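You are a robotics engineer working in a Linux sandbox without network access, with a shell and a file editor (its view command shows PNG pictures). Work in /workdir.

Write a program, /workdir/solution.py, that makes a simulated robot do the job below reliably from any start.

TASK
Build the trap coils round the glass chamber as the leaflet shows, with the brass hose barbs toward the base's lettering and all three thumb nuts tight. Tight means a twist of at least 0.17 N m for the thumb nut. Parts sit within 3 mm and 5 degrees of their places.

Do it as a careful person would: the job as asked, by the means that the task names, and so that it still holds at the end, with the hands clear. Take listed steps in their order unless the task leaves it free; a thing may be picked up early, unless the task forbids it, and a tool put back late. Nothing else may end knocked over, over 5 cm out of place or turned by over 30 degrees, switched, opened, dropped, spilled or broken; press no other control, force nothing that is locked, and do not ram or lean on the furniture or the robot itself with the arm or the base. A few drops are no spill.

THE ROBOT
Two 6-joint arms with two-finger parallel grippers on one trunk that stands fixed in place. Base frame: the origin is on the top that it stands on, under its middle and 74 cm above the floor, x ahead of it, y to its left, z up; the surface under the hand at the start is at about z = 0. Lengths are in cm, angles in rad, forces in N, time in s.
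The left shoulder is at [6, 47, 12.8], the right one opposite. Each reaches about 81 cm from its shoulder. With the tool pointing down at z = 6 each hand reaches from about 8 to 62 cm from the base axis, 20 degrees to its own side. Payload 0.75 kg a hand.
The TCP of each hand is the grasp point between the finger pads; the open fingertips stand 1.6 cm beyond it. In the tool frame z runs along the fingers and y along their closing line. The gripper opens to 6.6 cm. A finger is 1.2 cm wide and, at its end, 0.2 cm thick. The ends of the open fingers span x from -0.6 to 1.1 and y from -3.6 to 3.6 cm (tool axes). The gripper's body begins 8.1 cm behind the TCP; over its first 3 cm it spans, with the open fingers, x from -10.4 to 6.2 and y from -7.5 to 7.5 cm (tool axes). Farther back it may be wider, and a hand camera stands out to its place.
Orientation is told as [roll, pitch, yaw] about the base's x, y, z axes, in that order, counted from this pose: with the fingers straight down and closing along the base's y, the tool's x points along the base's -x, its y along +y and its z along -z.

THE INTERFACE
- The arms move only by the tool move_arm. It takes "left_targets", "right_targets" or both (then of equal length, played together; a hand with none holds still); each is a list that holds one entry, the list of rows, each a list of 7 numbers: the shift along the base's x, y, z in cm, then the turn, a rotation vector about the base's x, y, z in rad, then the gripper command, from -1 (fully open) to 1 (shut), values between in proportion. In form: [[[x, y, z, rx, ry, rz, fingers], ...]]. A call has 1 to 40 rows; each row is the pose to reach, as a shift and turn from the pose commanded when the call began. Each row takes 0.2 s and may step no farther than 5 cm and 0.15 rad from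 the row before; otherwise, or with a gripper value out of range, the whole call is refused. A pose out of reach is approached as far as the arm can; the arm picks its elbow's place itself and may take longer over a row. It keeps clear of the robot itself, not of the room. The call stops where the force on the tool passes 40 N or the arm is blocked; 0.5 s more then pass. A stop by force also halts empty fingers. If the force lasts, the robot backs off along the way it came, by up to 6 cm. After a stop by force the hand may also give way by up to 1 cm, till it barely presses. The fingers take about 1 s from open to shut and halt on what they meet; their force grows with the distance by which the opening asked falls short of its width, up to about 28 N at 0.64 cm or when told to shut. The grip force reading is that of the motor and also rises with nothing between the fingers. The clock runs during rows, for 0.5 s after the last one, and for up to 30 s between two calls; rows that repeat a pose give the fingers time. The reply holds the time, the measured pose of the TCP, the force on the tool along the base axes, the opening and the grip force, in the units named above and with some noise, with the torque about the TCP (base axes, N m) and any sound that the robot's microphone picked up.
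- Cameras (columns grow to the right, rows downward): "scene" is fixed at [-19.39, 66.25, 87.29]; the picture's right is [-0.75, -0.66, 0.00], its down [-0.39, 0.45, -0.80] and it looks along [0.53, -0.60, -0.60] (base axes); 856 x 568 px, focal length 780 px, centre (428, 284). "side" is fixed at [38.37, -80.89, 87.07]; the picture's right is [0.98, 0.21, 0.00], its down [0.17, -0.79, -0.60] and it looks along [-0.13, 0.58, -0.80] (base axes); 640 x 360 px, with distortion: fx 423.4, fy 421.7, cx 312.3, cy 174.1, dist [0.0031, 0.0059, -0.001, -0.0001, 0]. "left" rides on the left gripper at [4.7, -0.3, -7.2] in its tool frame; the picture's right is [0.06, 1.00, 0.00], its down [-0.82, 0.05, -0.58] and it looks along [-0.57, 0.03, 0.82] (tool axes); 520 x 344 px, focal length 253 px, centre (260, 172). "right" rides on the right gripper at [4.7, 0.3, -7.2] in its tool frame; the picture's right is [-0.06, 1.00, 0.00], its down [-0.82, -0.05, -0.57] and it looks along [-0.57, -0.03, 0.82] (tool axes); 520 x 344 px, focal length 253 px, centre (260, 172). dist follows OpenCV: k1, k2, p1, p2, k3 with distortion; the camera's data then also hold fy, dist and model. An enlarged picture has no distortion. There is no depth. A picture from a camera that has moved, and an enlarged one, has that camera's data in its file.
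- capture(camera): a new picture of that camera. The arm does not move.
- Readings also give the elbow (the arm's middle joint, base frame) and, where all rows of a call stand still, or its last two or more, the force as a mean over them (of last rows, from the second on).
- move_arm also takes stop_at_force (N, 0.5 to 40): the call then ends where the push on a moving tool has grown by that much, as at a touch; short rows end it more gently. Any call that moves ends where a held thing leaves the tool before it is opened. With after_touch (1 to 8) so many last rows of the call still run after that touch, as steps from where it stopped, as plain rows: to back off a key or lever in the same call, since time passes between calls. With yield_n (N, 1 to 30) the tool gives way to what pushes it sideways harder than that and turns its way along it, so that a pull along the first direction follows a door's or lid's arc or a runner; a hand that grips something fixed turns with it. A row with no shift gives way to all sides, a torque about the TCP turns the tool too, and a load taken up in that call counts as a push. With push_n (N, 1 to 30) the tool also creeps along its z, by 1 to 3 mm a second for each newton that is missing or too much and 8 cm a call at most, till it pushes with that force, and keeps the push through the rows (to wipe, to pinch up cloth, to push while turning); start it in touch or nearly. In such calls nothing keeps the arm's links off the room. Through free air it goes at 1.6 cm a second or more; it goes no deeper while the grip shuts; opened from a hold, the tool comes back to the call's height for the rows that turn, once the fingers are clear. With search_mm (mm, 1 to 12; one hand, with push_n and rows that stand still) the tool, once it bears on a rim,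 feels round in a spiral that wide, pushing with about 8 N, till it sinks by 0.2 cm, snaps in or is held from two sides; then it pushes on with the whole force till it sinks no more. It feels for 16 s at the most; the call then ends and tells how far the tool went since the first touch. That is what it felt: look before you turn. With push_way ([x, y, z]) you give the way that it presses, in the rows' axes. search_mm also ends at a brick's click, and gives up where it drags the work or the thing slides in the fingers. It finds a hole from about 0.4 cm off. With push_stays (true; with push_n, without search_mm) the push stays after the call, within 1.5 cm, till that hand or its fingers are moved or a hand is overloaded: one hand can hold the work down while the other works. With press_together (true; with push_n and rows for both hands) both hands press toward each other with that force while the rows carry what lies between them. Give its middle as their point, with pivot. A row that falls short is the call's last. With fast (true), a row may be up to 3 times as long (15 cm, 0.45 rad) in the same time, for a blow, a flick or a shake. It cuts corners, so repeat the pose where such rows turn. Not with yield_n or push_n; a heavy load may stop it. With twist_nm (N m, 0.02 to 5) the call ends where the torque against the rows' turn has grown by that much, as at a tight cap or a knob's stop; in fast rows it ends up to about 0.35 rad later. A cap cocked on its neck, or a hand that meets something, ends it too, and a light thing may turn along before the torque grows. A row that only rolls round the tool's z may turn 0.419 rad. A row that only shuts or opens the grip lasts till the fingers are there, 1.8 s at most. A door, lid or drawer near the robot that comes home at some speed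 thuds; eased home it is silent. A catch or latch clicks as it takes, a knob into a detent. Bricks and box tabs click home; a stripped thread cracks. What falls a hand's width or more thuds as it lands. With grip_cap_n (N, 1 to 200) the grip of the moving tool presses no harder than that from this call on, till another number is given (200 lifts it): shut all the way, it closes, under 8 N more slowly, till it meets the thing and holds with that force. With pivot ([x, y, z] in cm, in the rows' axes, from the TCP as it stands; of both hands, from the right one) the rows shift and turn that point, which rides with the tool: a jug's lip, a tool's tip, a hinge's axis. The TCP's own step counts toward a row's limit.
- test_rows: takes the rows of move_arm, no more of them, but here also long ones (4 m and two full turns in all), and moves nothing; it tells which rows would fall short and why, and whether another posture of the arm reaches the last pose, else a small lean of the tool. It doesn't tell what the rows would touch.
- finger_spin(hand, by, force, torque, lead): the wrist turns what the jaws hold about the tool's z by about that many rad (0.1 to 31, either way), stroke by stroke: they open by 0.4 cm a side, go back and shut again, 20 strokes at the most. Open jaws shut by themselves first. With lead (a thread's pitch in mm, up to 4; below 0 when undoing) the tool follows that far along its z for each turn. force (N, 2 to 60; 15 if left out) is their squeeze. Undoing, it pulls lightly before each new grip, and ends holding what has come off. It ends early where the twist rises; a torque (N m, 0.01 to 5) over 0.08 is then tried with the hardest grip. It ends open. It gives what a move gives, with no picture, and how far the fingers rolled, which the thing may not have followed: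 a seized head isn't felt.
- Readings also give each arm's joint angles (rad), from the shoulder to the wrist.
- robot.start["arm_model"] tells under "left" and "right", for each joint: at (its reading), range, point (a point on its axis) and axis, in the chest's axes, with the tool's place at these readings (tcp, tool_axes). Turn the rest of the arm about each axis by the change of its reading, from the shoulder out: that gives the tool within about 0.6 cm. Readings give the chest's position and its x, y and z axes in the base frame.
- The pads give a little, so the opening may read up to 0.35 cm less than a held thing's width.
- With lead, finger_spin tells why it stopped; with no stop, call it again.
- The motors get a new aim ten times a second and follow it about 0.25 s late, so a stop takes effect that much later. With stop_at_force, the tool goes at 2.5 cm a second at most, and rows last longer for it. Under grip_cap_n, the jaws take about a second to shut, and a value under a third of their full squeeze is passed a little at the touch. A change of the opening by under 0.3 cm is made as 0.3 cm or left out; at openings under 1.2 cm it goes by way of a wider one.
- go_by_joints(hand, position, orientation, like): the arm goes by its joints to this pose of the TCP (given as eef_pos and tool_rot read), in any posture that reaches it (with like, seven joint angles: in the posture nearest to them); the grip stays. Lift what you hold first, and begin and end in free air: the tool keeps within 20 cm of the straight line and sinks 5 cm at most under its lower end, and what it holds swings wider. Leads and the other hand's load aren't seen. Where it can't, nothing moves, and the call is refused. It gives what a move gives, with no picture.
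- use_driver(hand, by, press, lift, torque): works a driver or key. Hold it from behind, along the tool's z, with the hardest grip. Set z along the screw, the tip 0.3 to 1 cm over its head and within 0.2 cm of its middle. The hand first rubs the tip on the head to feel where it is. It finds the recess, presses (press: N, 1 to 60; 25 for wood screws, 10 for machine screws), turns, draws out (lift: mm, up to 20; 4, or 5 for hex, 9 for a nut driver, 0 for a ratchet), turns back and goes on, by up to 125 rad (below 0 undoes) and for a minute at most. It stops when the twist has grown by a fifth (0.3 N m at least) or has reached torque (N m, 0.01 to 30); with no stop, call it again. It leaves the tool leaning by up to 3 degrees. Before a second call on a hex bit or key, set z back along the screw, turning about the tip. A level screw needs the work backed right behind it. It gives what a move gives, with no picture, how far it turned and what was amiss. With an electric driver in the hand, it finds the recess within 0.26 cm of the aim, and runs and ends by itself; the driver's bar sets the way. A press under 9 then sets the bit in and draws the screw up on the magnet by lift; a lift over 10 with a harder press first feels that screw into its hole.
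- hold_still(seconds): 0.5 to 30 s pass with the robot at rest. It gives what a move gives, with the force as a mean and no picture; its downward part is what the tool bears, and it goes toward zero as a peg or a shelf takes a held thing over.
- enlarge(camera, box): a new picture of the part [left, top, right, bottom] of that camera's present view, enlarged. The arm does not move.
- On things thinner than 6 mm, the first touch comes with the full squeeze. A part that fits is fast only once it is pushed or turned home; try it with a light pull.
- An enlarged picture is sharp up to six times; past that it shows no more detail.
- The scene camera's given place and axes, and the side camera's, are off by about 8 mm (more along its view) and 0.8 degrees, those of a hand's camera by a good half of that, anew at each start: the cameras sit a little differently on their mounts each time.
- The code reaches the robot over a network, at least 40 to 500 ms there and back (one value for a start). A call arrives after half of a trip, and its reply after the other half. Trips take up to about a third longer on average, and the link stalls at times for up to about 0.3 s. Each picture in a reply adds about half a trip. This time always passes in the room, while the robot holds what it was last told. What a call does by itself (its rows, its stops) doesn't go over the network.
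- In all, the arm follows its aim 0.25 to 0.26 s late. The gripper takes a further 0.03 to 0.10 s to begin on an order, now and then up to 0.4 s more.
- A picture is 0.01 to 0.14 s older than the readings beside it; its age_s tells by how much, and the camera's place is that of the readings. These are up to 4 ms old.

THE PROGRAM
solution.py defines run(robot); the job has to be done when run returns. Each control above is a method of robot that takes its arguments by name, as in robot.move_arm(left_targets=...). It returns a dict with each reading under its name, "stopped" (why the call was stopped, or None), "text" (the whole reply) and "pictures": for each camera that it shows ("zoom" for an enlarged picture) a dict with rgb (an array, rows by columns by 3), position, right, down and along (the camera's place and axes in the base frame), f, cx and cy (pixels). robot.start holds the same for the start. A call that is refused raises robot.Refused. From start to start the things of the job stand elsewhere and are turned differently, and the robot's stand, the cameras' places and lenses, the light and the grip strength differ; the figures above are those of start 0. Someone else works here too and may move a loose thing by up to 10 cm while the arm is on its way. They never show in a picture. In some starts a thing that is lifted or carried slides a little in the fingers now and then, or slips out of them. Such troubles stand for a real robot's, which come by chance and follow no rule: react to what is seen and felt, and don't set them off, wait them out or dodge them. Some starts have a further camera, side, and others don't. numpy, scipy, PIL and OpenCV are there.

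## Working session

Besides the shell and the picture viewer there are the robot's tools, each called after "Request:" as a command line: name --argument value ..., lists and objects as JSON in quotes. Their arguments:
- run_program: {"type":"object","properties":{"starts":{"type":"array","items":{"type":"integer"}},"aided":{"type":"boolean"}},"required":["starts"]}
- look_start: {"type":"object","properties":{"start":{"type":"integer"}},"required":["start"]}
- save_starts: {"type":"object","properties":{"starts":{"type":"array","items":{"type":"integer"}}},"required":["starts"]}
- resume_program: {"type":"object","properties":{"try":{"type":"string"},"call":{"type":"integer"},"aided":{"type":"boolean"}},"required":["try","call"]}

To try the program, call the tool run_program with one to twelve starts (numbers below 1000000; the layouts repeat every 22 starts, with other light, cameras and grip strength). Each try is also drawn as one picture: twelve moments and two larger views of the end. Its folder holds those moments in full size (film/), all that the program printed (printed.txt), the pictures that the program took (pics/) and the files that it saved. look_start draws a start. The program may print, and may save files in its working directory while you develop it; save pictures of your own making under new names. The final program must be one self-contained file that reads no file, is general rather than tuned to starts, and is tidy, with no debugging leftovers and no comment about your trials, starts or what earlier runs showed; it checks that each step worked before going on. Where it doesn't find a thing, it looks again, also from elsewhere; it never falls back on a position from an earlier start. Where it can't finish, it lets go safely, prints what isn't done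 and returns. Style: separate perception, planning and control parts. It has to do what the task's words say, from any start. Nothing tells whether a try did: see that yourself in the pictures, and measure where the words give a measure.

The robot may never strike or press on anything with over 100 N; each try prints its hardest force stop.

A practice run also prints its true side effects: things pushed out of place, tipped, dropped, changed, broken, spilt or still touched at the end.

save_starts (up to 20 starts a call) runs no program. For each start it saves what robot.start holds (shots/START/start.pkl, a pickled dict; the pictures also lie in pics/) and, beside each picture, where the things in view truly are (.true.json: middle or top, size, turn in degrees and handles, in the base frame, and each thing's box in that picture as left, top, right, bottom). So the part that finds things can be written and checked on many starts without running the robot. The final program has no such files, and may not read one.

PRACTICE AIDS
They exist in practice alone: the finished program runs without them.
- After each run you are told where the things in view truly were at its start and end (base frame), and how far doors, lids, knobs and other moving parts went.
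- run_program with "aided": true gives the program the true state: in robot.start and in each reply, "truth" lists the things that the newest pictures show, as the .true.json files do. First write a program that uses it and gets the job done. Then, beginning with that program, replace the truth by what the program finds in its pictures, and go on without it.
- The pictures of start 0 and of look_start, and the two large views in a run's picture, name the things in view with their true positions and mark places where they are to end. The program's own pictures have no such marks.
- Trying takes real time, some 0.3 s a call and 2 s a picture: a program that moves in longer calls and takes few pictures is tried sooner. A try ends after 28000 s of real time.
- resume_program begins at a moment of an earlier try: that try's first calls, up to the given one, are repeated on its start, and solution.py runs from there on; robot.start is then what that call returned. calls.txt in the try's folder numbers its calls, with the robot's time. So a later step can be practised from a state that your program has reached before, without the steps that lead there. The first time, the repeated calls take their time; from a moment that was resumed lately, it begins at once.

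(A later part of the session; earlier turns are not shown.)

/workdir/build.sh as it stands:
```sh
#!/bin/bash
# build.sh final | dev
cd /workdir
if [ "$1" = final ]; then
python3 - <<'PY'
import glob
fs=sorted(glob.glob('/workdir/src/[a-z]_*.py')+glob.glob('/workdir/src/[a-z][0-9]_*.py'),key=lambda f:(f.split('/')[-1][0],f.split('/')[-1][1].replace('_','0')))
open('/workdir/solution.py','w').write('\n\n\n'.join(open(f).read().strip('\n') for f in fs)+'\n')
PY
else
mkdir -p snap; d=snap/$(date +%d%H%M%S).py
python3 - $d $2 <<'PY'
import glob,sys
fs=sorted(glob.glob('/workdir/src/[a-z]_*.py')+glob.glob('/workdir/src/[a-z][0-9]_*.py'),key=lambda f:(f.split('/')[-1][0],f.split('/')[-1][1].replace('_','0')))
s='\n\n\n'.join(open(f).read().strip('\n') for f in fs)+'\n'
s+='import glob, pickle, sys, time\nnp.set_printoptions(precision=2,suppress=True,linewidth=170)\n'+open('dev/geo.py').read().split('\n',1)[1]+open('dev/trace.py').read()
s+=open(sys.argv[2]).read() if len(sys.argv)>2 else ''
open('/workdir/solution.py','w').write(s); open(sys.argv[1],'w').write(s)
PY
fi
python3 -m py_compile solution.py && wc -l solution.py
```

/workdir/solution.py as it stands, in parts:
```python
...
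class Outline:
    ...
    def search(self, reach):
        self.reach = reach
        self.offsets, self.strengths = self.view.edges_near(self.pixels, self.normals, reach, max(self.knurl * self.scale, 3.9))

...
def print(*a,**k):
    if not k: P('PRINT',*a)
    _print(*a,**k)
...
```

Request:
run_program --starts '[24,25,26,27,29,31,33,34,36,37,38,39]'

```text
start 24: the program ran to its end; ended at 1386 s after 892 calls; force stops 0; side effects: none; picture: runs/030_start24/film.png
truly, at the start (base frame, cm): cooling plate middle [25.0, -1.8, 0.5], turned -81.0 degrees; magnet coil middle [43.2, -0.8, 0.9], turned 84.0 degrees; cooling plate middle [13.4, -27.2, 0.5], turned 83.0 degrees; magnet coil middle [43.4, -44.5, 0.9], turned 130.0 degrees; glass trap chamber middle [31.3, -41.3, 3.5], turned -11.0 degrees; spacer middle [40.3, 8.3, 1.8], turned 62.0 degrees; spacer middle [50.0, -13.0, 1.8], turned 148.0 degrees; spacer middle [49.3, 10.6, 1.8], turned 107.0 degrees; thumb nut middle [33.9, -30.0, 0.7], turned 124.0 degrees; thumb nut middle [47.3, -24.7, 0.7], turned 133.0 degrees; thumb nut middle [24.5, -44.0, 0.7], turned -158.0 degrees; narrow shield tube middle [45.8, 50.3, 4.5], turned -90.0 degrees; heater sleeve middle [35.8, 47.8, 2.9], turned -90.0 degrees; leaflet middle [62.2, 35.3, 13.3], turned -90.0 degrees; swab tube middle [31.3, -66.0, 4.9], turned -90.0 degrees; copper solenoid middle [36.8, 21.8, 3.8], turned -90.0 degrees
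truly, at the end (base frame, cm): cooling plate middle [34.8, -18.7, 1.5], turned -90.0 degrees; magnet coil middle [34.3, -17.9, 8.3], turned 30.0 degrees; cooling plate middle [34.8, -18.8, 9.7], turned -90.0 degrees; magnet coil middle [34.3, -19.6, 2.9], turned 150.0 degrees; glass trap chamber middle [34.8, -18.7, 4.5], turned 33.0 degrees; spacer middle [40.0, -18.7, 5.6], turned 62.0 degrees; spacer middle [32.2, -14.2, 5.6], turned 18.0 degrees; spacer middle [32.2, -23.2, 5.6], turned 122.0 degrees; thumb nut middle [32.2, -14.2, 10.8], turned 148.0 degrees; thumb nut middle [32.2, -23.3, 10.8], turned -55.0 degrees; thumb nut middle [40.0, -18.8, 10.8], turned -133.0 degrees; heater sleeve middle [35.8, 47.8, 2.9], turned -90.0 degrees; narrow shield tube middle [45.8, 50.3, 4.5], turned -90.0 degrees; swab tube middle [31.3, -66.0, 4.9], turned -90.0 degrees; lens brush middle [23.8, -66.0, 5.2], turned -90.0 degrees; dropper bottle middle [38.3, -66.0, 4.5], turned -90.0 degrees
thumb nut 1: twist 0.31 N m
thumb nut 2: twist 0.37 N m
thumb nut 3: twist 0.29 N m
The stack is built and its three nuts are tight.

start 25: the program ran to its end; ended at 1748 s after 951 calls; force stops 0; side effects: none; picture: runs/030_start25/film.png
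truly, at the start (base frame, cm): cooling plate middle [12.9, -13.3, 0.5], turned -53.0 degrees; magnet coil middle [42.3, -4.7, 0.9], turned -104.0 degrees; cooling plate middle [24.6, -37.3, 0.5], turned -80.0 degrees; magnet coil middle [45.0, -35.2, 0.9], turned -94.0 degrees; glass trap chamber middle [49.0, -51.0, 3.5], turned 60.0 degrees; spacer middle [29.2, 3.4, 1.8], turned 13.0 degrees; spacer middle [52.2, 6.0, 1.8], turned -154.0 degrees; spacer middle [37.2, 16.8, 1.8], turned -121.0 degrees; thumb nut middle [45.1, -26.4, 0.7], turned -87.0 degrees; thumb nut middle [34.8, -48.3, 0.7], turned 163.0 degrees; thumb nut middle [22.5, -48.6, 0.7], turned -170.0 degrees; narrow shield tube middle [45.8, 50.3, 4.5], turned -90.0 degrees; heater sleeve middle [35.8, 47.8, 2.9], turned -90.0 degrees; wide shield lid middle [28.8, 57.2, 0.8], turned -90.0 degrees; leaflet middle [62.2, 35.3, 13.3], turned -90.0 degrees; swab tube middle [31.3, -66.0, 4.9], turned -90.0 degrees
truly, at the end (base frame, cm): cooling plate middle [34.8, -18.8, 1.5], turned -90.0 degrees; magnet coil middle [35.8, -18.7, 2.9], turned -90.0 degrees; cooling plate middle [34.8, -18.8, 9.7], turned -90.0 degrees; magnet coil middle [35.7, -18.7, 8.3], turned -90.0 degrees; glass trap chamber middle [34.8, -18.8, 4.5], turned -31.0 degrees; spacer middle [40.1, -18.8, 5.6], turned -6.0 degrees; spacer middle [32.2, -23.2, 5.6], turned -38.0 degrees; spacer middle [32.2, -14.2, 5.6], turned -95.0 degrees; thumb nut middle [32.2, -14.2, 10.8], turned 32.0 degrees; thumb nut middle [40.0, -18.7, 10.8], turned 161.0 degrees; thumb nut middle [32.2, -23.3, 10.8], turned 124.0 degrees; heater sleeve middle [35.8, 47.8, 2.9], turned -90.0 degrees; narrow shield tube middle [45.8, 50.3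, 4.5], turned -90.0 degrees; wide shield lid middle [28.8, 57.2, 0.8], turned -90.0 degrees; swab tube middle [31.3, -66.0, 4.9], turned -90.0 degrees; lens brush middle [23.8, -66.0, 5.2], turned -90.0 degrees
thumb nut 1: twist 0.31 N m
thumb nut 2: twist 0.30 N m
thumb nut 3: twist 0.34 N m
The stack is built and its three nuts are tight.

start 26: the program ran to its end; ended at 1542 s after 886 calls; force stops 0; side effects: none; picture: runs/030_start26/film.png
truly, at the start (base frame, cm): cooling plate middle [29.3, -2.3, 0.5], turned -90.0 degrees; magnet coil middle [43.7, -3.6, 0.9], turned -22.0 degrees; cooling plate middle [23.2, -32.5, 0.5], turned -110.0 degrees; magnet coil middle [43.9, -39.2, 0.9], turned 4.0 degrees; glass trap chamber middle [30.2, -47.2, 3.5], turned 172.0 degrees; spacer middle [13.7, -4.8, 1.8], turned 151.0 degrees; spacer middle [29.6, 8.1, 1.8], turned -135.0 degrees; spacer middle [20.5, 3.0, 1.8], turned 123.0 degrees; thumb nut middle [20.3, -18.0, 0.7], turned 13.0 degrees; thumb nut middle [19.8, -48.0, 0.7], turned -65.0 degrees; thumb nut middle [37.0, -30.0, 0.7], turned -164.0 degrees; heater sleeve middle [35.8, 47.8, 2.9], turned -90.0 degrees; narrow shield tube middle [45.8, 50.3, 4.5], turned -90.0 degrees; wide shield lid middle [28.8, 57.2, 0.8], turned -90.0 degrees; vapour cell middle [27.3, 22.8, 2.5], turned -90.0 degrees; copper solenoid middle [36.8, 21.8, 3.8], turned -90.0 degrees
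truly, at the end (base frame, cm): cooling plate middle [34.9, -18.7, 1.5], turned -90.0 degrees; magnet coil middle [34.3, -17.9, 2.9], turned 30.0 degrees; cooling plate middle [34.9, -18.8, 9.7], turned -90.0 degrees; magnet coil middle [34.3, -17.9, 8.3], turned 30.0 degrees; glass trap chamber middle [34.8, -18.7, 4.5], turned 157.0 degrees; spacer middle [32.2, -14.3, 5.6], turned 161.0 degrees; spacer middle [32.2, -23.3, 5.6], turned -152.0 degrees; spacer middle [40.1, -18.8, 5.6], turned 95.0 degrees; thumb nut middle [40.0, -18.7, 10.8], turned -123.0 degrees; thumb nut middle [32.2, -23.3, 10.8], turned 142.0 degrees; thumb nut middle [32.2, -14.2, 10.8], turned -94.0 degrees; heater sleeve middle [35.8, 47.8, 2.9], turned -90.0 degrees; narrow shield tube middle [45.8, 50.3, 4.5], turned -90.0 degrees; wide shield lid middle [28.8, 57.2, 0.8], turned -90.0 degrees; swab tube middle [31.3, -66.0, 4.9], turned -90.0 degrees; lens brush middle [23.8, -66.0, 5.2], turned -90.0 degrees
lower cooling plate: the cooling plate is not where it was seen
thumb nut 3: stopped in row 6 (right hand): the held thing left the tool; the commanded pose is now the measured one
thumb nut 1: twist 0.30 N m
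thumb nut 2: twist 0.29 N m
thumb nut 3: twist 0.29 N m
The stack is built and its three nuts are tight.

start 27: the program ran to its end; ended at 1362 s after 797 calls; force stops 0; side effects: none; picture: runs/030_start27/film.png
truly, at the start (base frame, cm): cooling plate middle [19.5, -2.6, 0.5], turned -134.0 degrees; magnet coil middle [39.7, -3.3, 0.9], turned 70.0 degrees; cooling plate middle [23.3, -42.6, 0.5], turned 178.0 degrees; magnet coil middle [39.4, -39.8, 0.9], turned -91.0 degrees; glass trap chamber middle [25.1, -29.9, 3.5], turned 11.0 degrees; spacer middle [24.4, -13.9, 1.8], turned -83.0 degrees; spacer middle [30.1, 3.5, 1.8], turned 10.0 degrees; spacer middle [10.8, 8.5, 1.8], turned 71.0 degrees; thumb nut middle [14.2, -26.8, 0.7], turned -156.0 degrees; thumb nut middle [48.1, -16.9, 0.7], turned -92.0 degrees; thumb nut middle [50.0, -44.9, 0.7], turned -3.0 degrees; narrow shield tube middle [45.8, 50.3, 4.5], turned -90.0 degrees; heater sleeve middle [35.8, 47.8, 2.9], turned -90.0 degrees; wide shield lid middle [28.8, 57.3, 0.8], turned -90.0 degrees; leaflet middle [62.2, 35.3, 13.3], turned -90.0 degrees; copper solenoid middle [36.8, 21.8, 3.8], turned -90.0 degrees
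truly, at the end (base frame, cm): cooling plate middle [34.8, -18.7, 1.5], turned -90.0 degrees; magnet coil middle [34.3, -19.6, 8.3], turned 150.0 degrees; cooling plate middle [34.9, -18.7, 9.7], turned -90.0 degrees; magnet coil middle [35.7, -18.7, 2.9], turned -90.0 degrees; glass trap chamber middle [34.8, -18.8, 4.5], turned 26.0 degrees; spacer middle [40.0, -18.7, 5.6], turned -158.0 degrees; spacer middle [32.2, -23.3, 5.6], turned -7.0 degrees; spacer middle [32.2, -14.2, 5.6], turned 22.0 degrees; thumb nut middle [40.0, -18.7, 10.8], turned 174.0 degrees; thumb nut middle [32.2, -23.2, 10.8], turned 146.0 degrees; thumb nut middle [32.2, -14.2, 10.8], turned 172.0 degrees; narrow shield tube middle [45.8, 50.3, 4.5], turned -90.0 degrees; heater sleeve middle [35.8, 47.8, 2.9], turned -90.0 degrees; wide shield lid middle [28.8, 57.3, 0.8], turned -90.0 degrees; leaflet middle [62.2, 35.3, 13.3], turned -90.0 degrees; swab tube middle [31.3, -66.0, 4.9], turned -90.0 degrees
thumb nut 1: twist 0.25 N m
thumb nut 2: twist 0.31 N m
thumb nut 3: twist 0.26 N m
The stack is built and its three nuts are tight.

start 29: the program ran to its end; ended at 1541 s after 917 calls; force stops 0; side effects: none; picture: runs/030_start29/film.png
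truly, at the start (base frame, cm): cooling plate middle [21.3, 1.7, 0.5], turned 11.0 degrees; magnet coil middle [41.8, 3.4, 0.9], turned -89.0 degrees; cooling plate middle [28.7, -46.6, 0.5], turned 93.0 degrees; magnet coil middle [48.3, -53.1, 0.9], turned -173.0 degrees; glass trap chamber middle [34.7, -7.2, 3.5], turned -124.0 degrees; spacer middle [19.2, -12.4, 1.8], turned 37.0 degrees; spacer middle [11.4, 1.5, 1.8], turned -4.0 degrees; spacer middle [43.9, -6.4, 1.8], turned 78.0 degrees; thumb nut middle [34.4, -34.6, 0.7], turned 1.0 degrees; thumb nut middle [17.3, -23.6, 0.7], turned 161.0 degrees; thumb nut middle [27.4, -8.6, 0.7], turned 177.0 degrees; heater sleeve middle [35.8, 47.8, 2.9], turned -90.0 degrees; narrow shield tube middle [45.8, 50.3, 4.5], turned -90.0 degrees; wide shield lid middle [28.8, 57.2, 0.8], turned -90.0 degrees; vapour cell middle [27.3, 22.8, 2.5], turned -90.0 degrees; copper solenoid middle [36.8, 21.8, 3.8], turned -90.0 degrees
truly, at the end (base frame, cm): cooling plate middle [34.8, -18.8, 1.5], turned -90.0 degrees; magnet coil middle [35.8, -18.8, 2.9], turned -90.0 degrees; cooling plate middle [34.8, -18.8, 9.7], turned -90.0 degrees; magnet coil middle [34.3, -19.6, 8.3], turned 150.0 degrees; glass trap chamber middle [34.8, -18.8, 4.5], turned -124.0 degrees; spacer middle [40.0, -18.8, 5.6], turned 8.0 degrees; spacer middle [32.2, -23.2, 5.6], turned -20.0 degrees; spacer middle [32.2, -14.2, 5.6], turned -49.0 degrees; thumb nut middle [40.0, -18.8, 10.8], turned 11.0 degrees; thumb nut middle [32.2, -14.2, 10.8], turned 159.0 degrees; thumb nut middle [32.2, -23.3, 10.8], turned 144.0 degrees; heater sleeve middle [35.8, 47.8, 2.9], turned -90.0 degrees; narrow shield tube middle [45.8, 50.3, 4.5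], turned -90.0 degrees; wide shield lid middle [28.8, 57.2, 0.8], turned -90.0 degrees; swab tube middle [31.3, -66.0, 4.9], turned -90.0 degrees; lens brush middle [23.8, -66.0, 5.2], turned -90.0 degrees
lower coil: stopped in row 10 (right hand): the held thing left the tool; the commanded pose is now the measured one
upper coil: the coil is not where it was seen
thumb nut 1: twist 0.25 N m
thumb nut 2: twist 0.29 N m
thumb nut 3: twist 0.29 N m
The stack is built and its three nuts are tight.

start 31: the program ran to its end; ended at 1413 s after 870 calls; force stops 0; side effects: none; picture: runs/030_start31/film.png
truly, at the start (base frame, cm): cooling plate middle [17.8, 4.7, 0.5], turned 84.0 degrees; magnet coil middle [43.9, 2.8, 0.9], turned -75.0 degrees; cooling plate middle [17.9, -31.8, 0.5], turned 59.0 degrees; magnet coil middle [38.5, -54.6, 0.9], turned -160.0 degrees; glass trap chamber middle [41.3, -32.9, 3.5], turned 70.0 degrees; spacer middle [30.9, -8.1, 1.8], turned 179.0 degrees; spacer middle [38.6, -8.6, 1.8], turned 114.0 degrees; spacer middle [21.5, -16.3, 1.8], turned -71.0 degrees; thumb nut middle [34.6, -31.3, 0.7], turned -83.0 degrees; thumb nut middle [38.0, -41.2, 0.7], turned -82.0 degrees; thumb nut middle [42.6, -41.2, 0.7], turned -94.0 degrees; narrow shield tube middle [45.8, 50.3, 4.5], turned -90.0 degrees; heater sleeve middle [35.8, 47.8, 2.9], turned -90.0 degrees; wide shield lid middle [28.8, 57.2, 0.8], turned -90.0 degrees; leaflet middle [62.2, 35.3, 13.3], turned -90.0 degrees; copper solenoid middle [36.8, 21.8, 3.8], turned -90.0 degrees
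truly, at the end (base frame, cm): cooling plate middle [34.8, -18.8, 1.5], turned -90.0 degrees; magnet coil middle [35.7, -18.8, 2.9], turned -90.0 degrees; cooling plate middle [34.8, -18.8, 9.7], turned -90.0 degrees; magnet coil middle [35.7, -18.8, 8.3], turned -90.0 degrees; glass trap chamber middle [34.8, -18.7, 4.5], turned 70.0 degrees; spacer middle [40.0, -18.8, 5.6], turned 160.0 degrees; spacer middle [32.2, -23.3, 5.6], turned 113.0 degrees; spacer middle [32.2, -14.3, 5.6], turned -85.0 degrees; thumb nut middle [32.2, -23.3, 10.8], turned -126.0 degrees; thumb nut middle [40.0, -18.7, 10.8], turned -59.0 degrees; thumb nut middle [32.2, -14.2, 10.8], turned -97.0 degrees; narrow shield tube middle [45.8, 50.3, 4.5], turned -90.0 degrees; heater sleeve middle [35.8, 47.8, 2.9], turned -90.0 degrees; leaflet middle [62.2, 35.3, 13.3], turned -90.0 degrees; wide shield lid middle [28.8, 57.2, 0.8], turned -90.0 degrees; swab tube middle [31.3, -66.0, 4.9], turned -90.0 degrees
thumb nut 3: stopped in row 7 (right hand): the held thing left the tool; the commanded pose is now the measured one
thumb nut 1: twist 0.35 N m
thumb nut 2: twist 0.31 N m
thumb nut 3: twist 0.33 N m
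The stack is built and its three nuts are tight.

start 33: the program ran to its end; ended at 1249 s after 801 calls; force stops 0; side effects: none; picture: runs/030_start33/film.png
truly, at the start (base frame, cm): cooling plate middle [25.0, 1.9, 0.5], turned -45.0 degrees; magnet coil middle [15.8, -14.7, 0.9], turned -156.0 degrees; cooling plate middle [16.9, -32.4, 0.5], turned -52.0 degrees; magnet coil middle [39.4, -55.0, 0.9], turned 146.0 degrees; glass trap chamber middle [46.3, -8.7, 3.5], turned 64.0 degrees; spacer middle [36.5, -4.6, 1.8], turned 129.0 degrees; spacer middle [39.5, -10.0, 1.8], turned 137.0 degrees; spacer middle [48.1, -18.5, 1.8], turned -97.0 degrees; thumb nut middle [46.7, -29.6, 0.7], turned 110.0 degrees; thumb nut middle [47.7, -35.0, 0.7], turned -65.0 degrees; thumb nut middle [39.3, -35.9, 0.7], turned 49.0 degrees; narrow shield tube middle [45.8, 50.3, 4.5], turned -90.0 degrees; heater sleeve middle [35.8, 47.8, 2.9], turned -90.0 degrees; wide shield lid middle [28.8, 57.3, 0.8], turned -90.0 degrees; leaflet middle [62.2, 35.3, 13.3], turned -90.0 degrees; copper solenoid middle [36.8, 21.8, 3.8], turned -90.0 degrees
truly, at the end (base frame, cm): cooling plate middle [34.8, -18.7, 1.5], turned -90.0 degrees; magnet coil middle [34.3, -19.6, 2.9], turned 150.0 degrees; cooling plate middle [34.8, -18.7, 9.7], turned -90.0 degrees; magnet coil middle [34.3, -17.9, 8.3], turned 30.0 degrees; glass trap chamber middle [34.8, -18.7, 4.5], turned -117.0 degrees; spacer middle [32.2, -14.3, 5.6], turned 113.0 degrees; spacer middle [40.0, -18.8, 5.6], turned 138.0 degrees; spacer middle [32.2, -23.2, 5.6], turned 159.0 degrees; thumb nut middle [32.2, -14.2, 10.8], turned -31.0 degrees; thumb nut middle [32.2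, -23.2, 10.8], turned 111.0 degrees; thumb nut middle [40.0, -18.7, 10.8], turned 73.0 degrees; narrow shield tube middle [45.8, 50.3, 4.5], turned -90.0 degrees; heater sleeve middle [35.8, 47.8, 2.9], turned -90.0 degrees; leaflet middle [62.2, 35.3, 13.3], turned -90.0 degrees; wide shield lid middle [28.8, 57.3, 0.8], turned -90.0 degrees; swab tube middle [31.3, -66.0, 4.9], turned -90.0 degrees
thumb nut 1: twist 0.31 N m
thumb nut 2: twist 0.31 N m
thumb nut 3: twist 0.26 N m
The stack is built and its three nuts are tight.

start 34: the program ran to its end; ended at 1368 s after 806 calls; force stops 0; side effects: none; picture: runs/030_start34/film.png
truly, at the start (base frame, cm): cooling plate middle [29.3, -2.2, 0.5], turned -90.0 degrees; magnet coil middle [43.1, -1.6, 0.9], turned -87.0 degrees; cooling plate middle [17.7, -22.6, 0.5], turned -156.0 degrees; magnet coil middle [45.2, -44.8, 0.9], turned 175.0 degrees; glass trap chamber middle [48.3, -18.1, 3.5], turned -135.0 degrees; spacer middle [9.7, -4.2, 1.8], turned -165.0 degrees; spacer middle [18.2, 10.6, 1.8], turned 12.0 degrees; spacer middle [38.0, 16.0, 1.8], turned 139.0 degrees; thumb nut middle [24.7, -38.9, 0.7], turned -105.0 degrees; thumb nut middle [20.8, -45.2, 0.7], turned -14.0 degrees; thumb nut middle [57.9, -43.2, 0.7], turned 20.0 degrees; narrow shield tube middle [45.8, 50.3, 4.5], turned -90.0 degrees; heater sleeve middle [35.8, 47.8, 2.9], turned -90.0 degrees; wide shield lid middle [28.8, 57.3, 0.8], turned -90.0 degrees; leaflet middle [62.2, 35.3, 13.3], turned -90.0 degrees; swab tube middle [31.3, -66.0, 4.9], turned -90.0 degrees
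truly, at the end (base frame, cm): cooling plate middle [34.9, -18.7, 1.5], turned -90.0 degrees; magnet coil middle [35.7, -18.8, 2.9], turned -90.0 degrees; cooling plate middle [34.8, -18.8, 9.7], turned -90.0 degrees; magnet coil middle [34.3, -19.6, 8.3], turned 150.0 degrees; glass trap chamber middle [34.8, -18.7, 4.5], turned 47.0 degrees; spacer middle [32.2, -14.3, 5.6], turned -109.0 degrees; spacer middle [40.0, -18.8, 5.6], turned -19.0 degrees; spacer middle [32.2, -23.3, 5.6], turned 138.0 degrees; thumb nut middle [40.0, -18.7, 10.8], turned -151.0 degrees; thumb nut middle [32.2, -14.2, 10.8], turned -28.0 degrees; thumb nut middle [32.2, -23.2, 10.8], turned 174.0 degrees; heater sleeve middle [35.8, 47.8, 2.9], turned -90.0 degrees; narrow shield tube middle [45.8, 50.3, 4.5], turned -90.0 degrees; wide shield lid middle [28.8, 57.3, 0.8], turned -90.0 degrees; swab tube middle [31.3, -66.0, 4.9], turned -90.0 degrees; lens brush middle [23.8, -66.0, 5.2], turned -90.0 degrees
thumb nut 1: twist 0.29 N m
thumb nut 2: twist 0.31 N m
thumb nut 3: twist 0.35 N m
The stack is built and its three nuts are tight.

start 36: the program ran to its end; ended at 1363 s after 830 calls; force stops 0; side effects: none; picture: runs/030_start36/film.png
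truly, at the start (base frame, cm): cooling plate middle [19.9, -2.1, 0.5], turned 15.0 degrees; magnet coil middle [42.2, -1.6, 0.9], turned 93.0 degrees; cooling plate middle [20.7, -29.6, 0.5], turned -131.0 degrees; magnet coil middle [43.6, -47.2, 0.9], turned -149.0 degrees; glass trap chamber middle [54.4, -46.7, 3.5], turned 46.0 degrees; spacer middle [18.9, -13.8, 1.8], turned -58.0 degrees; spacer middle [34.1, 8.6, 1.8], turned -124.0 degrees; spacer middle [26.9, 13.6, 1.8], turned 93.0 degrees; thumb nut middle [39.0, -35.4, 0.7], turned -148.0 degrees; thumb nut middle [22.9, -49.7, 0.7], turned 123.0 degrees; thumb nut middle [19.8, -44.7, 0.7], turned -76.0 degrees; heater sleeve middle [35.8, 47.8, 2.9], turned -90.0 degrees; narrow shield tube middle [45.8, 50.3, 4.5], turned -90.0 degrees; wide shield lid middle [28.8, 57.3, 0.8], turned -90.0 degrees; vapour cell middle [27.3, 22.8, 2.5], turned -90.0 degrees; copper solenoid middle [36.8, 21.8, 3.8], turned -90.0 degrees
truly, at the end (base frame, cm): cooling plate middle [34.8, -18.7, 1.5], turned -90.0 degrees; magnet coil middle [34.3, -17.9, 8.3], turned 30.0 degrees; cooling plate middle [34.8, -18.7, 9.7], turned -90.0 degrees; magnet coil middle [35.7, -18.7, 2.9], turned -90.0 degrees; glass trap chamber middle [34.8, -18.7, 4.5], turned 105.0 degrees; spacer middle [40.0, -18.7, 5.6], turned -73.0 degrees; spacer middle [32.2, -14.2, 5.6], turned -147.0 degrees; spacer middle [32.2, -23.2, 5.6], turned 66.0 degrees; thumb nut middle [40.0, -18.7, 10.8], turned 148.0 degrees; thumb nut middle [32.2, -14.2, 10.8], turned 103.0 degrees; thumb nut middle [32.2, -23.2, 10.8], turned -92.0 degrees; heater sleeve middle [35.8, 47.8, 2.9], turned -90.0 degrees; narrow shield tube middle [45.8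, 50.3, 4.5], turned -90.0 degrees; wide shield lid middle [28.8, 57.3, 0.8], turned -90.0 degrees; swab tube middle [31.3, -66.0, 4.9], turned -90.0 degrees; lens brush middle [23.8, -66.0, 5.2], turned -90.0 degrees
thumb nut 1: twist 0.33 N m
thumb nut 2: twist 0.28 N m
thumb nut 3: twist 0.32 N m
The stack is built and its three nuts are tight.

start 37: the program ran to its end; ended at 1336 s after 688 calls; force stops 0; side effects: none; picture: runs/030_start37/film.png
truly, at the start (base frame, cm): cooling plate middle [17.0, -4.5, 0.5], turned -58.0 degrees; magnet coil middle [36.5, 2.9, 0.9], turned -107.0 degrees; cooling plate middle [9.4, -22.8, 0.5], turned -32.0 degrees; magnet coil middle [37.2, -38.7, 0.9], turned 169.0 degrees; glass trap chamber middle [45.4, -27.7, 3.5], turned 1.0 degrees; spacer middle [41.6, -11.0, 1.8], turned -1.0 degrees; spacer middle [19.4, 11.3, 1.8], turned -142.0 degrees; spacer middle [53.3, 1.3, 1.8], turned -144.0 degrees; thumb nut middle [50.2, -52.1, 0.7], turned -76.0 degrees; thumb nut middle [26.4, -42.1, 0.7], turned 55.0 degrees; thumb nut middle [35.2, -48.0, 0.7], turned 27.0 degrees; heater sleeve middle [35.8, 47.8, 2.9], turned -90.0 degrees; narrow shield tube middle [45.8, 50.3, 4.5], turned -90.0 degrees; wide shield lid middle [28.8, 57.3, 0.8], turned -90.0 degrees; vapour cell middle [27.3, 22.8, 2.5], turned -90.0 degrees; copper solenoid middle [36.8, 21.8, 3.8], turned -90.0 degrees
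truly, at the end (base frame, cm): cooling plate middle [34.8, -18.7, 1.5], turned -90.0 degrees; magnet coil middle [35.8, -18.8, 2.9], turned -90.0 degrees; cooling plate middle [34.8, -18.7, 9.7], turned -90.0 degrees; magnet coil middle [35.7, -18.8, 8.3], turned -90.0 degrees; glass trap chamber middle [34.8, -18.8, 4.5], turned -178.0 degrees; spacer middle [40.1, -18.8, 5.6], turned -1.0 degrees; spacer middle [32.3, -14.2, 5.6], turned -170.0 degrees; spacer middle [32.2, -23.2, 5.6], turned -127.0 degrees; thumb nut middle [32.2, -23.2, 10.8], turned 178.0 degrees; thumb nut middle [40.0, -18.7, 10.8], turned 83.0 degrees; thumb nut middle [32.2, -14.2, 10.8], turned -79.0 degrees; heater sleeve middle [35.8, 47.8, 2.9], turned -90.0 degrees; narrow shield tube middle [45.8, 50.3, 4.5], turned -90.0 degrees; wide shield lid middle [28.8, 57.3, 0.8], turned -90.0 degrees; swab tube middle [31.3, -66.0, 4.9], turned -90.0 degrees; lens brush middle [23.8, -66.0, 5.2], turned -90.0 degrees
thumb nut 1: twist 0.25 N m
thumb nut 2: twist 0.31 N m
thumb nut 3: twist 0.32 N m
The stack is built and its three nuts are tight.

start 38: the program ran to its end; ended at 1371 s after 796 calls; force stops 0; side effects: none; picture: runs/030_start38/film.png
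truly, at the start (base frame, cm): cooling plate middle [18.8, -4.7, 0.5], turned -12.0 degrees; magnet coil middle [40.9, -4.5, 0.9], turned 11.0 degrees; cooling plate middle [31.6, -46.4, 0.5], turned -124.0 degrees; magnet coil middle [18.2, -22.6, 0.9], turned 85.0 degrees; glass trap chamber middle [39.2, -31.7, 3.5], turned 31.0 degrees; spacer middle [58.6, 10.1, 1.8], turned 50.0 degrees; spacer middle [30.4, 10.9, 1.8], turned 149.0 degrees; spacer middle [28.2, 4.9, 1.8], turned -141.0 degrees; thumb nut middle [44.3, -31.0, 0.7], turned 169.0 degrees; thumb nut middle [31.3, -31.4, 0.7], turned 101.0 degrees; thumb nut middle [10.3, -31.8, 0.7], turned 45.0 degrees; heater sleeve middle [35.8, 47.8, 2.9], turned -90.0 degrees; narrow shield tube middle [45.8, 50.3, 4.5], turned -90.0 degrees; wide shield lid middle [28.8, 57.2, 0.8], turned -90.0 degrees; vapour cell middle [27.3, 22.8, 2.5], turned -90.0 degrees; copper solenoid middle [36.8, 21.8, 3.8], turned -90.0 degrees
truly, at the end (base frame, cm): cooling plate middle [34.8, -18.8, 1.5], turned -90.0 degrees; magnet coil middle [34.3, -17.8, 2.9], turned 30.0 degrees; cooling plate middle [34.8, -18.8, 9.7], turned -90.0 degrees; magnet coil middle [34.3, -17.9, 8.3], turned 30.0 degrees; glass trap chamber middle [34.8, -18.7, 4.5], turned 46.0 degrees; spacer middle [32.2, -23.3, 5.6], turned -58.0 degrees; spacer middle [32.2, -14.2, 5.6], turned 134.0 degrees; spacer middle [40.0, -18.8, 5.6], turned -158.0 degrees; thumb nut middle [32.2, -14.2, 10.8], turned 27.0 degrees; thumb nut middle [40.0, -18.7, 10.8], turned -163.0 degrees; thumb nut middle [32.2, -23.3, 10.8], turned 10.0 degrees; swab tube middle [31.3, -66.0, 4.9], turned -90.0 degrees; lens brush middle [23.8, -66.0, 5.2], turned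 -90.0 degrees; dropper bottle middle [38.3, -66.0, 4.5], turned -90.0 degrees; dust blower middle [15.3, -66.0, 5.8], turned -90.0 degrees; vapour cell middle [27.3, 22.8, 2.5], turned -90.0 degrees
thumb nut 1: twist 0.30 N m
thumb nut 2: twist 0.33 N m
thumb nut 3: twist 0.29 N m
The stack is built and its three nuts are tight.

start 39: the program ran to its end; ended at 1421 s after 807 calls; force stops 0; side effects: none; picture: runs/030_start39/film.png
truly, at the start (base frame, cm): cooling plate middle [33.2, -4.4, 0.5], turned 5.0 degrees; magnet coil middle [15.2, -18.8, 0.9], turned 157.0 degrees; cooling plate middle [29.5, -34.6, 0.5], turned 107.0 degrees; magnet coil middle [44.7, -39.1, 0.9], turned -98.0 degrees; glass trap chamber middle [43.1, -17.1, 3.5], turned -178.0 degrees; spacer middle [19.7, -5.5, 1.8], turned 48.0 degrees; spacer middle [11.9, -4.1, 1.8], turned 162.0 degrees; spacer middle [19.6, -1.7, 1.8], turned -48.0 degrees; thumb nut middle [16.9, -37.0, 0.7], turned -118.0 degrees; thumb nut middle [37.5, -48.6, 0.7], turned 77.0 degrees; thumb nut middle [25.7, -24.1, 0.7], turned 19.0 degrees; heater sleeve middle [35.8, 47.8, 2.9], turned -90.0 degrees; narrow shield tube middle [45.8, 50.3, 4.5], turned -90.0 degrees; wide shield lid middle [28.8, 57.2, 0.8], turned -90.0 degrees; vapour cell middle [27.3, 22.8, 2.5], turned -90.0 degrees; copper solenoid middle [36.8, 21.8, 3.8], turned -90.0 degrees
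truly, at the end (base frame, cm): cooling plate middle [34.8, -18.7, 1.5], turned -90.0 degrees; magnet coil middle [34.3, -19.6, 2.9], turned 150.0 degrees; cooling plate middle [34.9, -18.8, 9.7], turned -90.0 degrees; magnet coil middle [35.8, -18.8, 8.3], turned -90.0 degrees; glass trap chamber middle [34.8, -18.8, 4.5], turned 62.0 degrees; spacer middle [32.2, -14.3, 5.6], turned 20.0 degrees; spacer middle [32.3, -23.3, 5.6], turned -138.0 degrees; spacer middle [39.9, -18.8, 5.6], turned -76.0 degrees; thumb nut middle [32.2, -23.3, 10.8], turned 177.0 degrees; thumb nut middle [40.0, -18.7, 10.8], turned 25.0 degrees; thumb nut middle [32.2, -14.2, 10.8], turned -124.0 degrees; heater sleeve middle [35.8, 47.8, 2.9], turned -90.0 degrees; narrow shield tube middle [45.8, 50.3, 4.5], turned -90.0 degrees; wide shield lid middle [28.8, 57.2, 0.8], turned -90.0 degrees; swab tube middle [31.3, -66.0, 4.9], turned -90.0 degrees; lens brush middle [23.8, -66.0, 5.2], turned -90.0 degrees
lower coil: the coil is not where it was seen
thumb nut 1: twist 0.30 N m
thumb nut 2: twist 0.30 N m
thumb nut 3: twist 0.28 N m
The stack is built and its three nuts are tight.
```

```bash
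cd /workdir && for s in 26 29 31; do echo "=== $s"; grep -n -A22 "STOP.*left the tool" runs/030_start$s/out.txt | cut -c1-190 | head -40; done; for s in 24 25 26 27 29 31 33 34 36 37 38 39; do echo -n "$s: "; grep -c "travel short" runs/030_start$s/out.txt | tr '\n' ' '; grep -c "settle False" runs/030_start$s/out.txt | tr '\n' ' '; grep -c "TAKE" runs/030_start$s/out.txt | tr '\n' ' '; grep -c "TAKE left" runs/030_start$s/out.txt | tr '\n' ' '; tail -1 runs/030_start$s/out.txt; done
```

```text
=== 26
181:[1128]   STOP stopped in row 6 (right hand): the held thing left the tool; the commanded pose is now the [-12.08 -27.06  12.46] [3.2, 0.2, 1.1]
182-[1128] PRINT thumb nut 3: stopped in row 6 (right hand): the held thing left the tool; the commanded pose is now the measured one
183-[1128] BACK_OFF left
184-[1128] BACK_OFF right
185-[1140]   stacked 0.26 191 [ 0.   -0.03  0.96] z 11.16 tilt 0.7 d81
186-[1140] LOOK_ROUND right
187-[1204] MAP thu0.88[-16. -19.] thu0.55[ 5. 46.]/90
188-[1204] TAKE right thumb nut [-15.68 -19.28] cost 0.27 lean 10 part in tool [0.03 0.   1.94] q [ 36.  -1. 138.  -2.  53.  -7.] end [-2.6 -4.5 10.7] tests 15 12
189-[1222]   locate 0.83 190 [-15.69 -19.22  -0.07] moved [-0.01  0.06] 0.0 tilt 0 low -0.07 d82
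190-[1227]   locate 0.84 191 [-15.71 -19.22  -0.02] moved [-0.02 -0.  ] 0.0 tilt 0 low -0.02 d83
191-[1238]   held 0.95 143 [ 1.12  0.76 -0.33] [-0.02  0.03 -0.02] at [-15.61 -19.07   4.05] tilt 1.2 w 2.34 d84
192-[1238] ENTER right
193-[1243]   held 0.87 141 [ 0.38 -0.61 -0.34] [0.01 0.01 0.  ] at [-2.63 -4.58 13.22] tilt 0.4 w 2.34 d85
194-[1243]   sight 0.91 57 [-0. -0. -0.] [-0.01  0.03 -0.  ] tip [-0.01  0.03 -0.  ]
195-[1254]   push miss [ 0.23  0.08 -0.1 ] [ 0.05 -0.    0.07] F [-1.1, 0.2, -2.0]
196-[1254]   held 0.95 133 [-0.66  0.55 -0.05] [-0.01 -0.02  0.02] at [-2.61 -4.55 11.01] tilt 1.2 w 2.34 d86
197-[1258]   slide miss [-0.19  0.22 -0.05] [ 0.03 -0.07 -0.11] F [0.6, 1.0, -1.6]
198-[1262]   stacked 0.87 188 [-0.01  0.04  0.56] z 10.76 tilt 0.3 d87
199-[1262] RUN_DOWN right
200-[1275]   stacked 0.93 189 [ 0.   -0.02  0.05] z 10.75 tilt 1.0 d88
201-[1293]   stacked 0.92 188 [-0.03 -0.01 -0.05] z 10.69 tilt 1.5 d89
202-[1309]   stacked 0.91 188 [-0.04 -0.03 -0.09] z 10.60 tilt 1.9 d90
203-[1329]   stacked 0.88 189 [-0.03 -0.02 -0.1 ] z 10.50 tilt 1.9 d91
=== 29
33:[237]   STOP stopped in row 10 (right hand): the held thing left the tool; the commanded pose is now th [ 3.06 23.08  5.47] [-1.7, -2.5, -0.5]
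34-[237] PRINT lower coil: stopped in row 10 (right hand): the held thing left the tool; the commanded pose is now the measured one
35-[237] BACK_OFF left
36-[237] BACK_OFF right
37-[246]   travel short [ 0.34 -1.51 -0.1 ] [-0.17  0.48 -1.59] clock: 245.5 left_eef_pos: [30.04, 47.07, 32.45] left_tool_rot: [-0.003, 0.019, -0.002] left_contact_force: [-0.1, -0.8, -1.1]
38-[252]   travel short [-0.09 -2.21  0.05] [-0.1  -0.08 -0.97] clock: 251.5 left_eef_pos: [30.04, 47.07, 32.45] left_tool_rot: [-0.003, 0.019, -0.002] left_contact_force: [-0.3, -0.5, 0.7] 
39-[252]   stacked 0.29 341 [ 0.01 -0.   -0.12] z 1.88 tilt 2.1 d9
40-[252] LOOK_ROUND right
41-[313] MAP spa0.93[ 9. 12.] thu0.90[-17.  -5.] coo0.90[ -6. -28.] spa0.89[-16.   6.] coi0.88[ 6. 22.] thu0.87[ -0. -16.] spa0.85[-23.  20.] thu0.85[-7. 10.] coi0.79[ 13. -33.] gla0.75[-0. 
42-[313] TAKE right coil [ 5.79 21.99] cost 0.65 lean -12 part in tool [0.35 3.15 2.05] q [54. 61. 41. -2. 66.  7.] end [0.   0.   2.15] tests 0 0
43-[329]   locate 0.84 296 [ 5.7  22.04 -0.03] moved [-0.09  0.05] -0.0 tilt 0 low -0.04 d10
44-[333]   locate 0.73 121 [ 5.71 22.05 -0.02] moved [0.02 0.02] 0.0 tilt 0 low -0.02 d11
45-[345]   held 0.77 163 [ 0.69  0.6  -0.29] [ 0.1   0.02 -0.01] at [ 5.57 21.77  2.62] tilt 0.9 w 1.85 d12
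46-[345] ENTER right
47-[352]   held 0.74 162 [-0.99  0.58  0.9 ] [-0.    0.03  0.01] at [ 0.17 -0.1  13.09] tilt 0.9 w 1.85 d13
48-[352]   sight 0.97 27 [-0.01 -0.    0.02] [0.03 0.01 0.  ] tip [0.03 0.01 0.  ]
49-[363]   push miss [-0.81  0.53 -0.13] [0.03 0.01 0.04] F [1.6, 2.1, -5.2]
50-[363]   held 0.76 162 [-0.05  0.44  0.02] [-0.02 -0.   -0.01] at [-0.04 -0.03 11.01] tilt 1.4 w 1.85 d14
51-[367]   slide miss [-0.2   0.12 -0.08] [ 0.04 -0.01 -0.19] F [-1.2, -0.8, -2.8]
52-[370]   slide miss [ 0.05 -0.03 -0.24] [ 0.01 -0.   -0.08] F [2.4, 1.3, -2.2]
53-[372]   slide miss [-0.14 -0.08  0.02] [ 0.06 -0.02 -0.11] F [0.8, -0.1, -3.4]
54-[375]   slide miss [-0.19 -0.04  0.02] [ 0.04  0.01 -0.21] F [-1.0, -0.3, -3.7]
55-[376]   slide miss [-0.07 -0.08 -0.08] [ 0.01  0.03 -0.24] F [-2.5, -2.1, -4.8]
=== 31
174:[996]   STOP stopped in row 7 (right hand): the held thing left the tool; the commanded pose is now the [ -0.   -12.28  16.22] [-0.2, 0.2, 0.6]
175-[996] PRINT thumb nut 3: stopped in row 7 (right hand): the held thing left the tool; the commanded pose is now the measured one
176-[996] BACK_OFF left
177-[998] BACK_OFF right
178-[1010]   stacked 0.30 179 [ 0.1   0.11 -0.41] z 9.79 tilt 1.3 d78
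179-[1010] LOOK_ROUND right
180-[1071] MAP thu0.83[ -4. -15.]
181-[1071] TAKE right thumb nut [ -4.   -15.32] cost 0.00 lean 0 part in tool [0.2 0.  1.9] q [ 28.  12. 122.   0.  46.  -2.] end [-2.6 -4.5 10.7] tests 0 0
182-[1084]   locate 0.82 194 [ -3.99 -15.29  -0.06] moved [0.   0.04] 0.0 tilt 0 low -0.06 d79
183-[1087]   locate 0.85 193 [ -3.98 -15.28  -0.04] moved [0.01 0.  ] -0.0 tilt 0 low -0.04 d80
184-[1096]   held 0.95 137 [0.49 0.44 0.01] [ 0.03  0.03 -0.02] at [ -3.92 -15.41   4.06] tilt 0.6 w 2.33 d81
185-[1096] ENTER right
186-[1102]   held 0.92 137 [ 0.41  0.44 -0.02] [-0.02  0.01  0.04] at [-2.65 -4.63 13.34] tilt 0.9 w 2.33 d82
187-[1102]   sight 0.82 77 [-0.01  0.    0.02] [0.03 0.03 0.01] tip [0.03 0.03 0.01]
188-[1108]   push miss [-0.6   0.41 -0.05] [-0.01 -0.03 -0.05] F [1.2, 0.9, 1.3]
189-[1108]   held 0.97 131 [-0.09 -0.25  0.  ] [ 0.03 -0.02 -0.04] at [-2.51 -4.5  11.12] tilt 0.9 w 2.33 d83
190-[1111]   slide miss [-0.21 -0.    0.11] [-0.   -0.04 -0.05] F [-0.5, 0.1, -2.4]
191-[1115]   stacked 0.92 190 [0.01 0.01 0.57] z 10.77 tilt 1.1 d84
192-[1115] RUN_DOWN right
193-[1127]   stacked 0.93 189 [-0.03 -0.02  0.08] z 10.78 tilt 1.4 d85
194-[1146]   stacked 0.91 188 [-0.   -0.02 -0.08] z 10.70 tilt 1.7 d86
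195-[1167]   stacked 0.87 188 [-0.01  0.01 -0.09] z 10.62 tilt 1.4 d87
196-[1188]   stacked 0.88 189 [-0.04 -0.01 -0.08] z 10.54 tilt 1.8 d88
24: 2 1 12 1 [1386] END calls 892 cpu 96
25: 1 0 13 2 [1747] END calls 951 cpu 95
26: 1 0 13 0 [1542] END calls 886 cpu 95
27: 0 0 11 0 [1362] END calls 797 cpu 80
29: 2 1 13 0 [1541] END calls 917 cpu 95
31: 0 0 12 0 [1413] END calls 870 cpu 84
33: 1 0 11 0 [1249] END calls 801 cpu 81
34: 1 0 12 1 [1368] END calls 806 cpu 92
36: 0 0 11 0 [1362] END calls 830 cpu 79
37: 0 0 11 0 [1336] END calls 688 cpu 79
38: 1 0 12 1 [1371] END calls 796 cpu 92
39: 0 0 12 0 [1420] END calls 807 cpu 90
```

```bash
cd /workdir && ls runs/030_start26 | head -30; ls runs/030_start26/film; cat runs/030_start26/printed.txt
```

```text
calls.txt
ck_225.pkl
ck_258.pkl
ck_285.pkl
ck_322.pkl
ck_351.pkl
ck_384.pkl
ck_413.pkl
ck_443.pkl
ck_541.pkl
ck_56.pkl
ck_642.pkl
ck_799.pkl
ck_829.pkl
ck_852.pkl
d001_loc.jpg
d002_loc.jpg
d003_stk.jpg
d004_loc.jpg
d005_loc.jpg
d006_held.jpg
d007_held.jpg
d008_held.jpg
d009_stk.jpg
d010_loc.jpg
d011_loc.jpg
d012_held.jpg
d013_held.jpg
d014_held.jpg
d015_stk.jpg
00_0s.png
01_38s.png
02_111s.png
03_161s.png
04_232s.png
05_374s.png
06_519s.png
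07_790s.png
08_925s.png
09_1082s.png
10_1341s.png
11_1542s.png
lower cooling plate: the cooling plate is not where it was seen
thumb nut 3: stopped in row 6 (right hand): the held thing left the tool; the commanded pose is now the measured one
thumb nut 1: twist 0.30 N m
thumb nut 2: twist 0.29 N m
thumb nut 3: twist 0.29 N m
The stack is built and its three nuts are tight.
```

View /workdir/runs/030_start26/film.png

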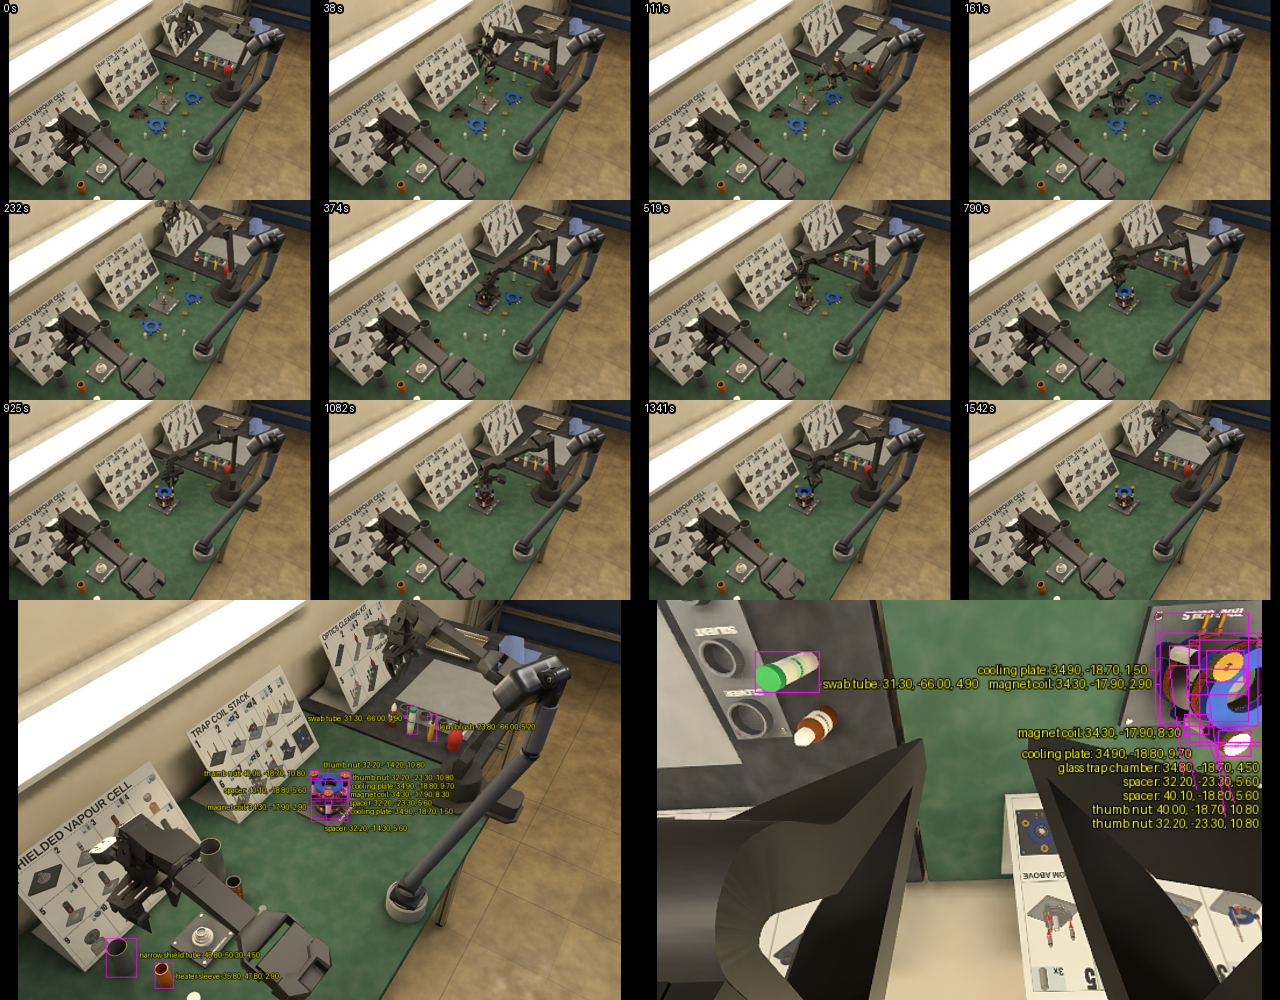

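```bash
cd /workdir && ./build.sh final && python3 - <<'PY'
import ast,re,collections
s=open('solution.py').read(); t=ast.parse(s)
names=collections.Counter()
for n in ast.walk(t):
    if isinstance(n,ast.Name) and isinstance(n.ctx,ast.Load): names[n.id]+=1
    if isinstance(n,ast.Attribute) and isinstance(n.ctx,ast.Load): names[n.attr]+=1
defs=[]
for n in ast.walk(t):
    if isinstance(n,(ast.FunctionDef,ast.ClassDef)): defs.append((n.name,n.lineno))
    if isinstance(n,ast.Name) and isinstance(n.ctx,ast.Store): defs.append((n.id,n.lineno))
    if isinstance(n,ast.Attribute) and isinstance(n.ctx,ast.Store): defs.append((n.attr,n.lineno))
    if isinstance(n,(ast.Import,ast.ImportFrom)): defs+= [(a.asname or a.name,n.lineno) for a in n.names]
print('unused',[(d,l) for d,l in defs if not names[d] and not d.startswith('_')])
for f in ast.walk(t):
    if isinstance(f,ast.FunctionDef):
        used={n.id for n in ast.walk(f) if isinstance(n,ast.Name) and isinstance(n.ctx,ast.Load)}
        un=[a.arg for a in f.args.args if a.arg not in used and a.arg!='self']
        st={n.id for n in ast.walk(f) if isinstance(n,ast.Name) and isinstance(n.ctx,ast.Store)}-used-{'_'}
        if un or st: print(f.name,un,st)
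L=s.split('\n')
print('long',collections.Counter((len(l)//10*10) for l in L if len(l)>119))
print('nodoc',[f.name for f in ast.walk(t) if isinstance(f,(ast.FunctionDef,ast.ClassDef)) and not ast.get_docstring(f) and f.end_lineno-f.lineno>11 and f.name!='__init__'])
print([l for l in L if re.search(r'trial|earlier run|start \d|debug|TODO|open\(',l)])
PY
awk 'length>120{print FILENAME":"FNR":"length}' src/* | tr '\n' ' '; python3 -m pyflakes solution.py 2>&1 | head -3; cat dev/sub.py
```

```text
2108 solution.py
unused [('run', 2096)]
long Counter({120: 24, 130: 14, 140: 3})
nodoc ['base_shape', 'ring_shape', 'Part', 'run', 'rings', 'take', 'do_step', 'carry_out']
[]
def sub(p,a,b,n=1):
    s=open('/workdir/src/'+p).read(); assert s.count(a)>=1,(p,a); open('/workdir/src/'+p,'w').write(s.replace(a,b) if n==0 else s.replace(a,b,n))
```

```bash
cd /workdir && head -c 1500 runs/030_start26/calls.txt; echo; tail -5 runs/030_start26/calls.txt | cut -c1-300; grep -il "crack\|thud\|sound" runs/030_start*/calls.txt runs/030_start*/out.txt | head; du -sh runs; df -h /workdir | tail -1
```

```text
1 1.7 s move_arm
2 3.7 s move_arm
3 3.9 s capture
4 6.8 s move_arm
5 7.1 s capture
6 11.2 s move_arm
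7 11.5 s capture
8 14.4 s move_arm
9 14.6 s capture
10 20.8 s move_arm
11 21.0 s capture
12 25.5 s move_arm
13 25.8 s capture
14 30.7 s move_arm
15 31.0 s capture
16 34.5 s move_arm
17 34.7 s capture
18 37.6 s move_arm
19 37.9 s capture
20 42.5 s move_arm
21 42.8 s capture
22 46.7 s move_arm
23 47.0 s capture
24 50.5 s move_arm
25 50.7 s capture
26 55.2 s move_arm
27 55.5 s capture
28 62.2 s move_arm
29 62.5 s capture
30 66.3 s move_arm
31 66.6 s capture
32 66.9 s enlarge
33 76.5 s move_arm
34 76.8 s capture
35 77.1 s enlarge
36 93.8 s move_arm
37 94.0 s capture
38 94.4 s enlarge
39 102.9 s move_arm
40 103.1 s capture
41 103.5 s enlarge
42 110.8 s move_arm
43 111.0 s capture
44 111.4 s enlarge
45 117.6 s move_arm
46 117.9 s capture
47 118.2 s enlarge
48 123.8 s move_arm
49 124.1 s capture
50 124.4 s enlarge
51 130.1 s move_arm
52 130.4 s capture
53 130.8 s enlarge
54 134.5 s move_arm
55 134.7 s capture
56 135.1 s enlarge
57 143.2 s test_rows
58 143.4 s test_rows
59 143.7 s test_rows
60 143.9 s test_rows
61 144.2 s test_rows
62 144.5 s test_rows
63 144.8 s test_rows
64 145.0 s test_rows
65 145.2 s test_rows
66 145.5 s test_rows
67 145.7 s test_rows
68 146.0 s test_rows
69 146.2 s test_rows
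70 146.5 s test_rows
71 146.7 s test_rows
72 147.0 s test_rows
73 147.3 s test_rows
74 147.6 s test_rows
75 147.8 s test_rows
76 148.1 s test_rows
77 148.3 s test_rows
78 148.6 s test_rows
79
882 1531.3 s move_arm
883 1532.9 s move_arm
884 1535.7 s move_arm
885 1538.5 s move_arm
886 1542.0 s move_arm
5.4G	runs
/dev/vda        252G  6.9G   75G   9% /
```

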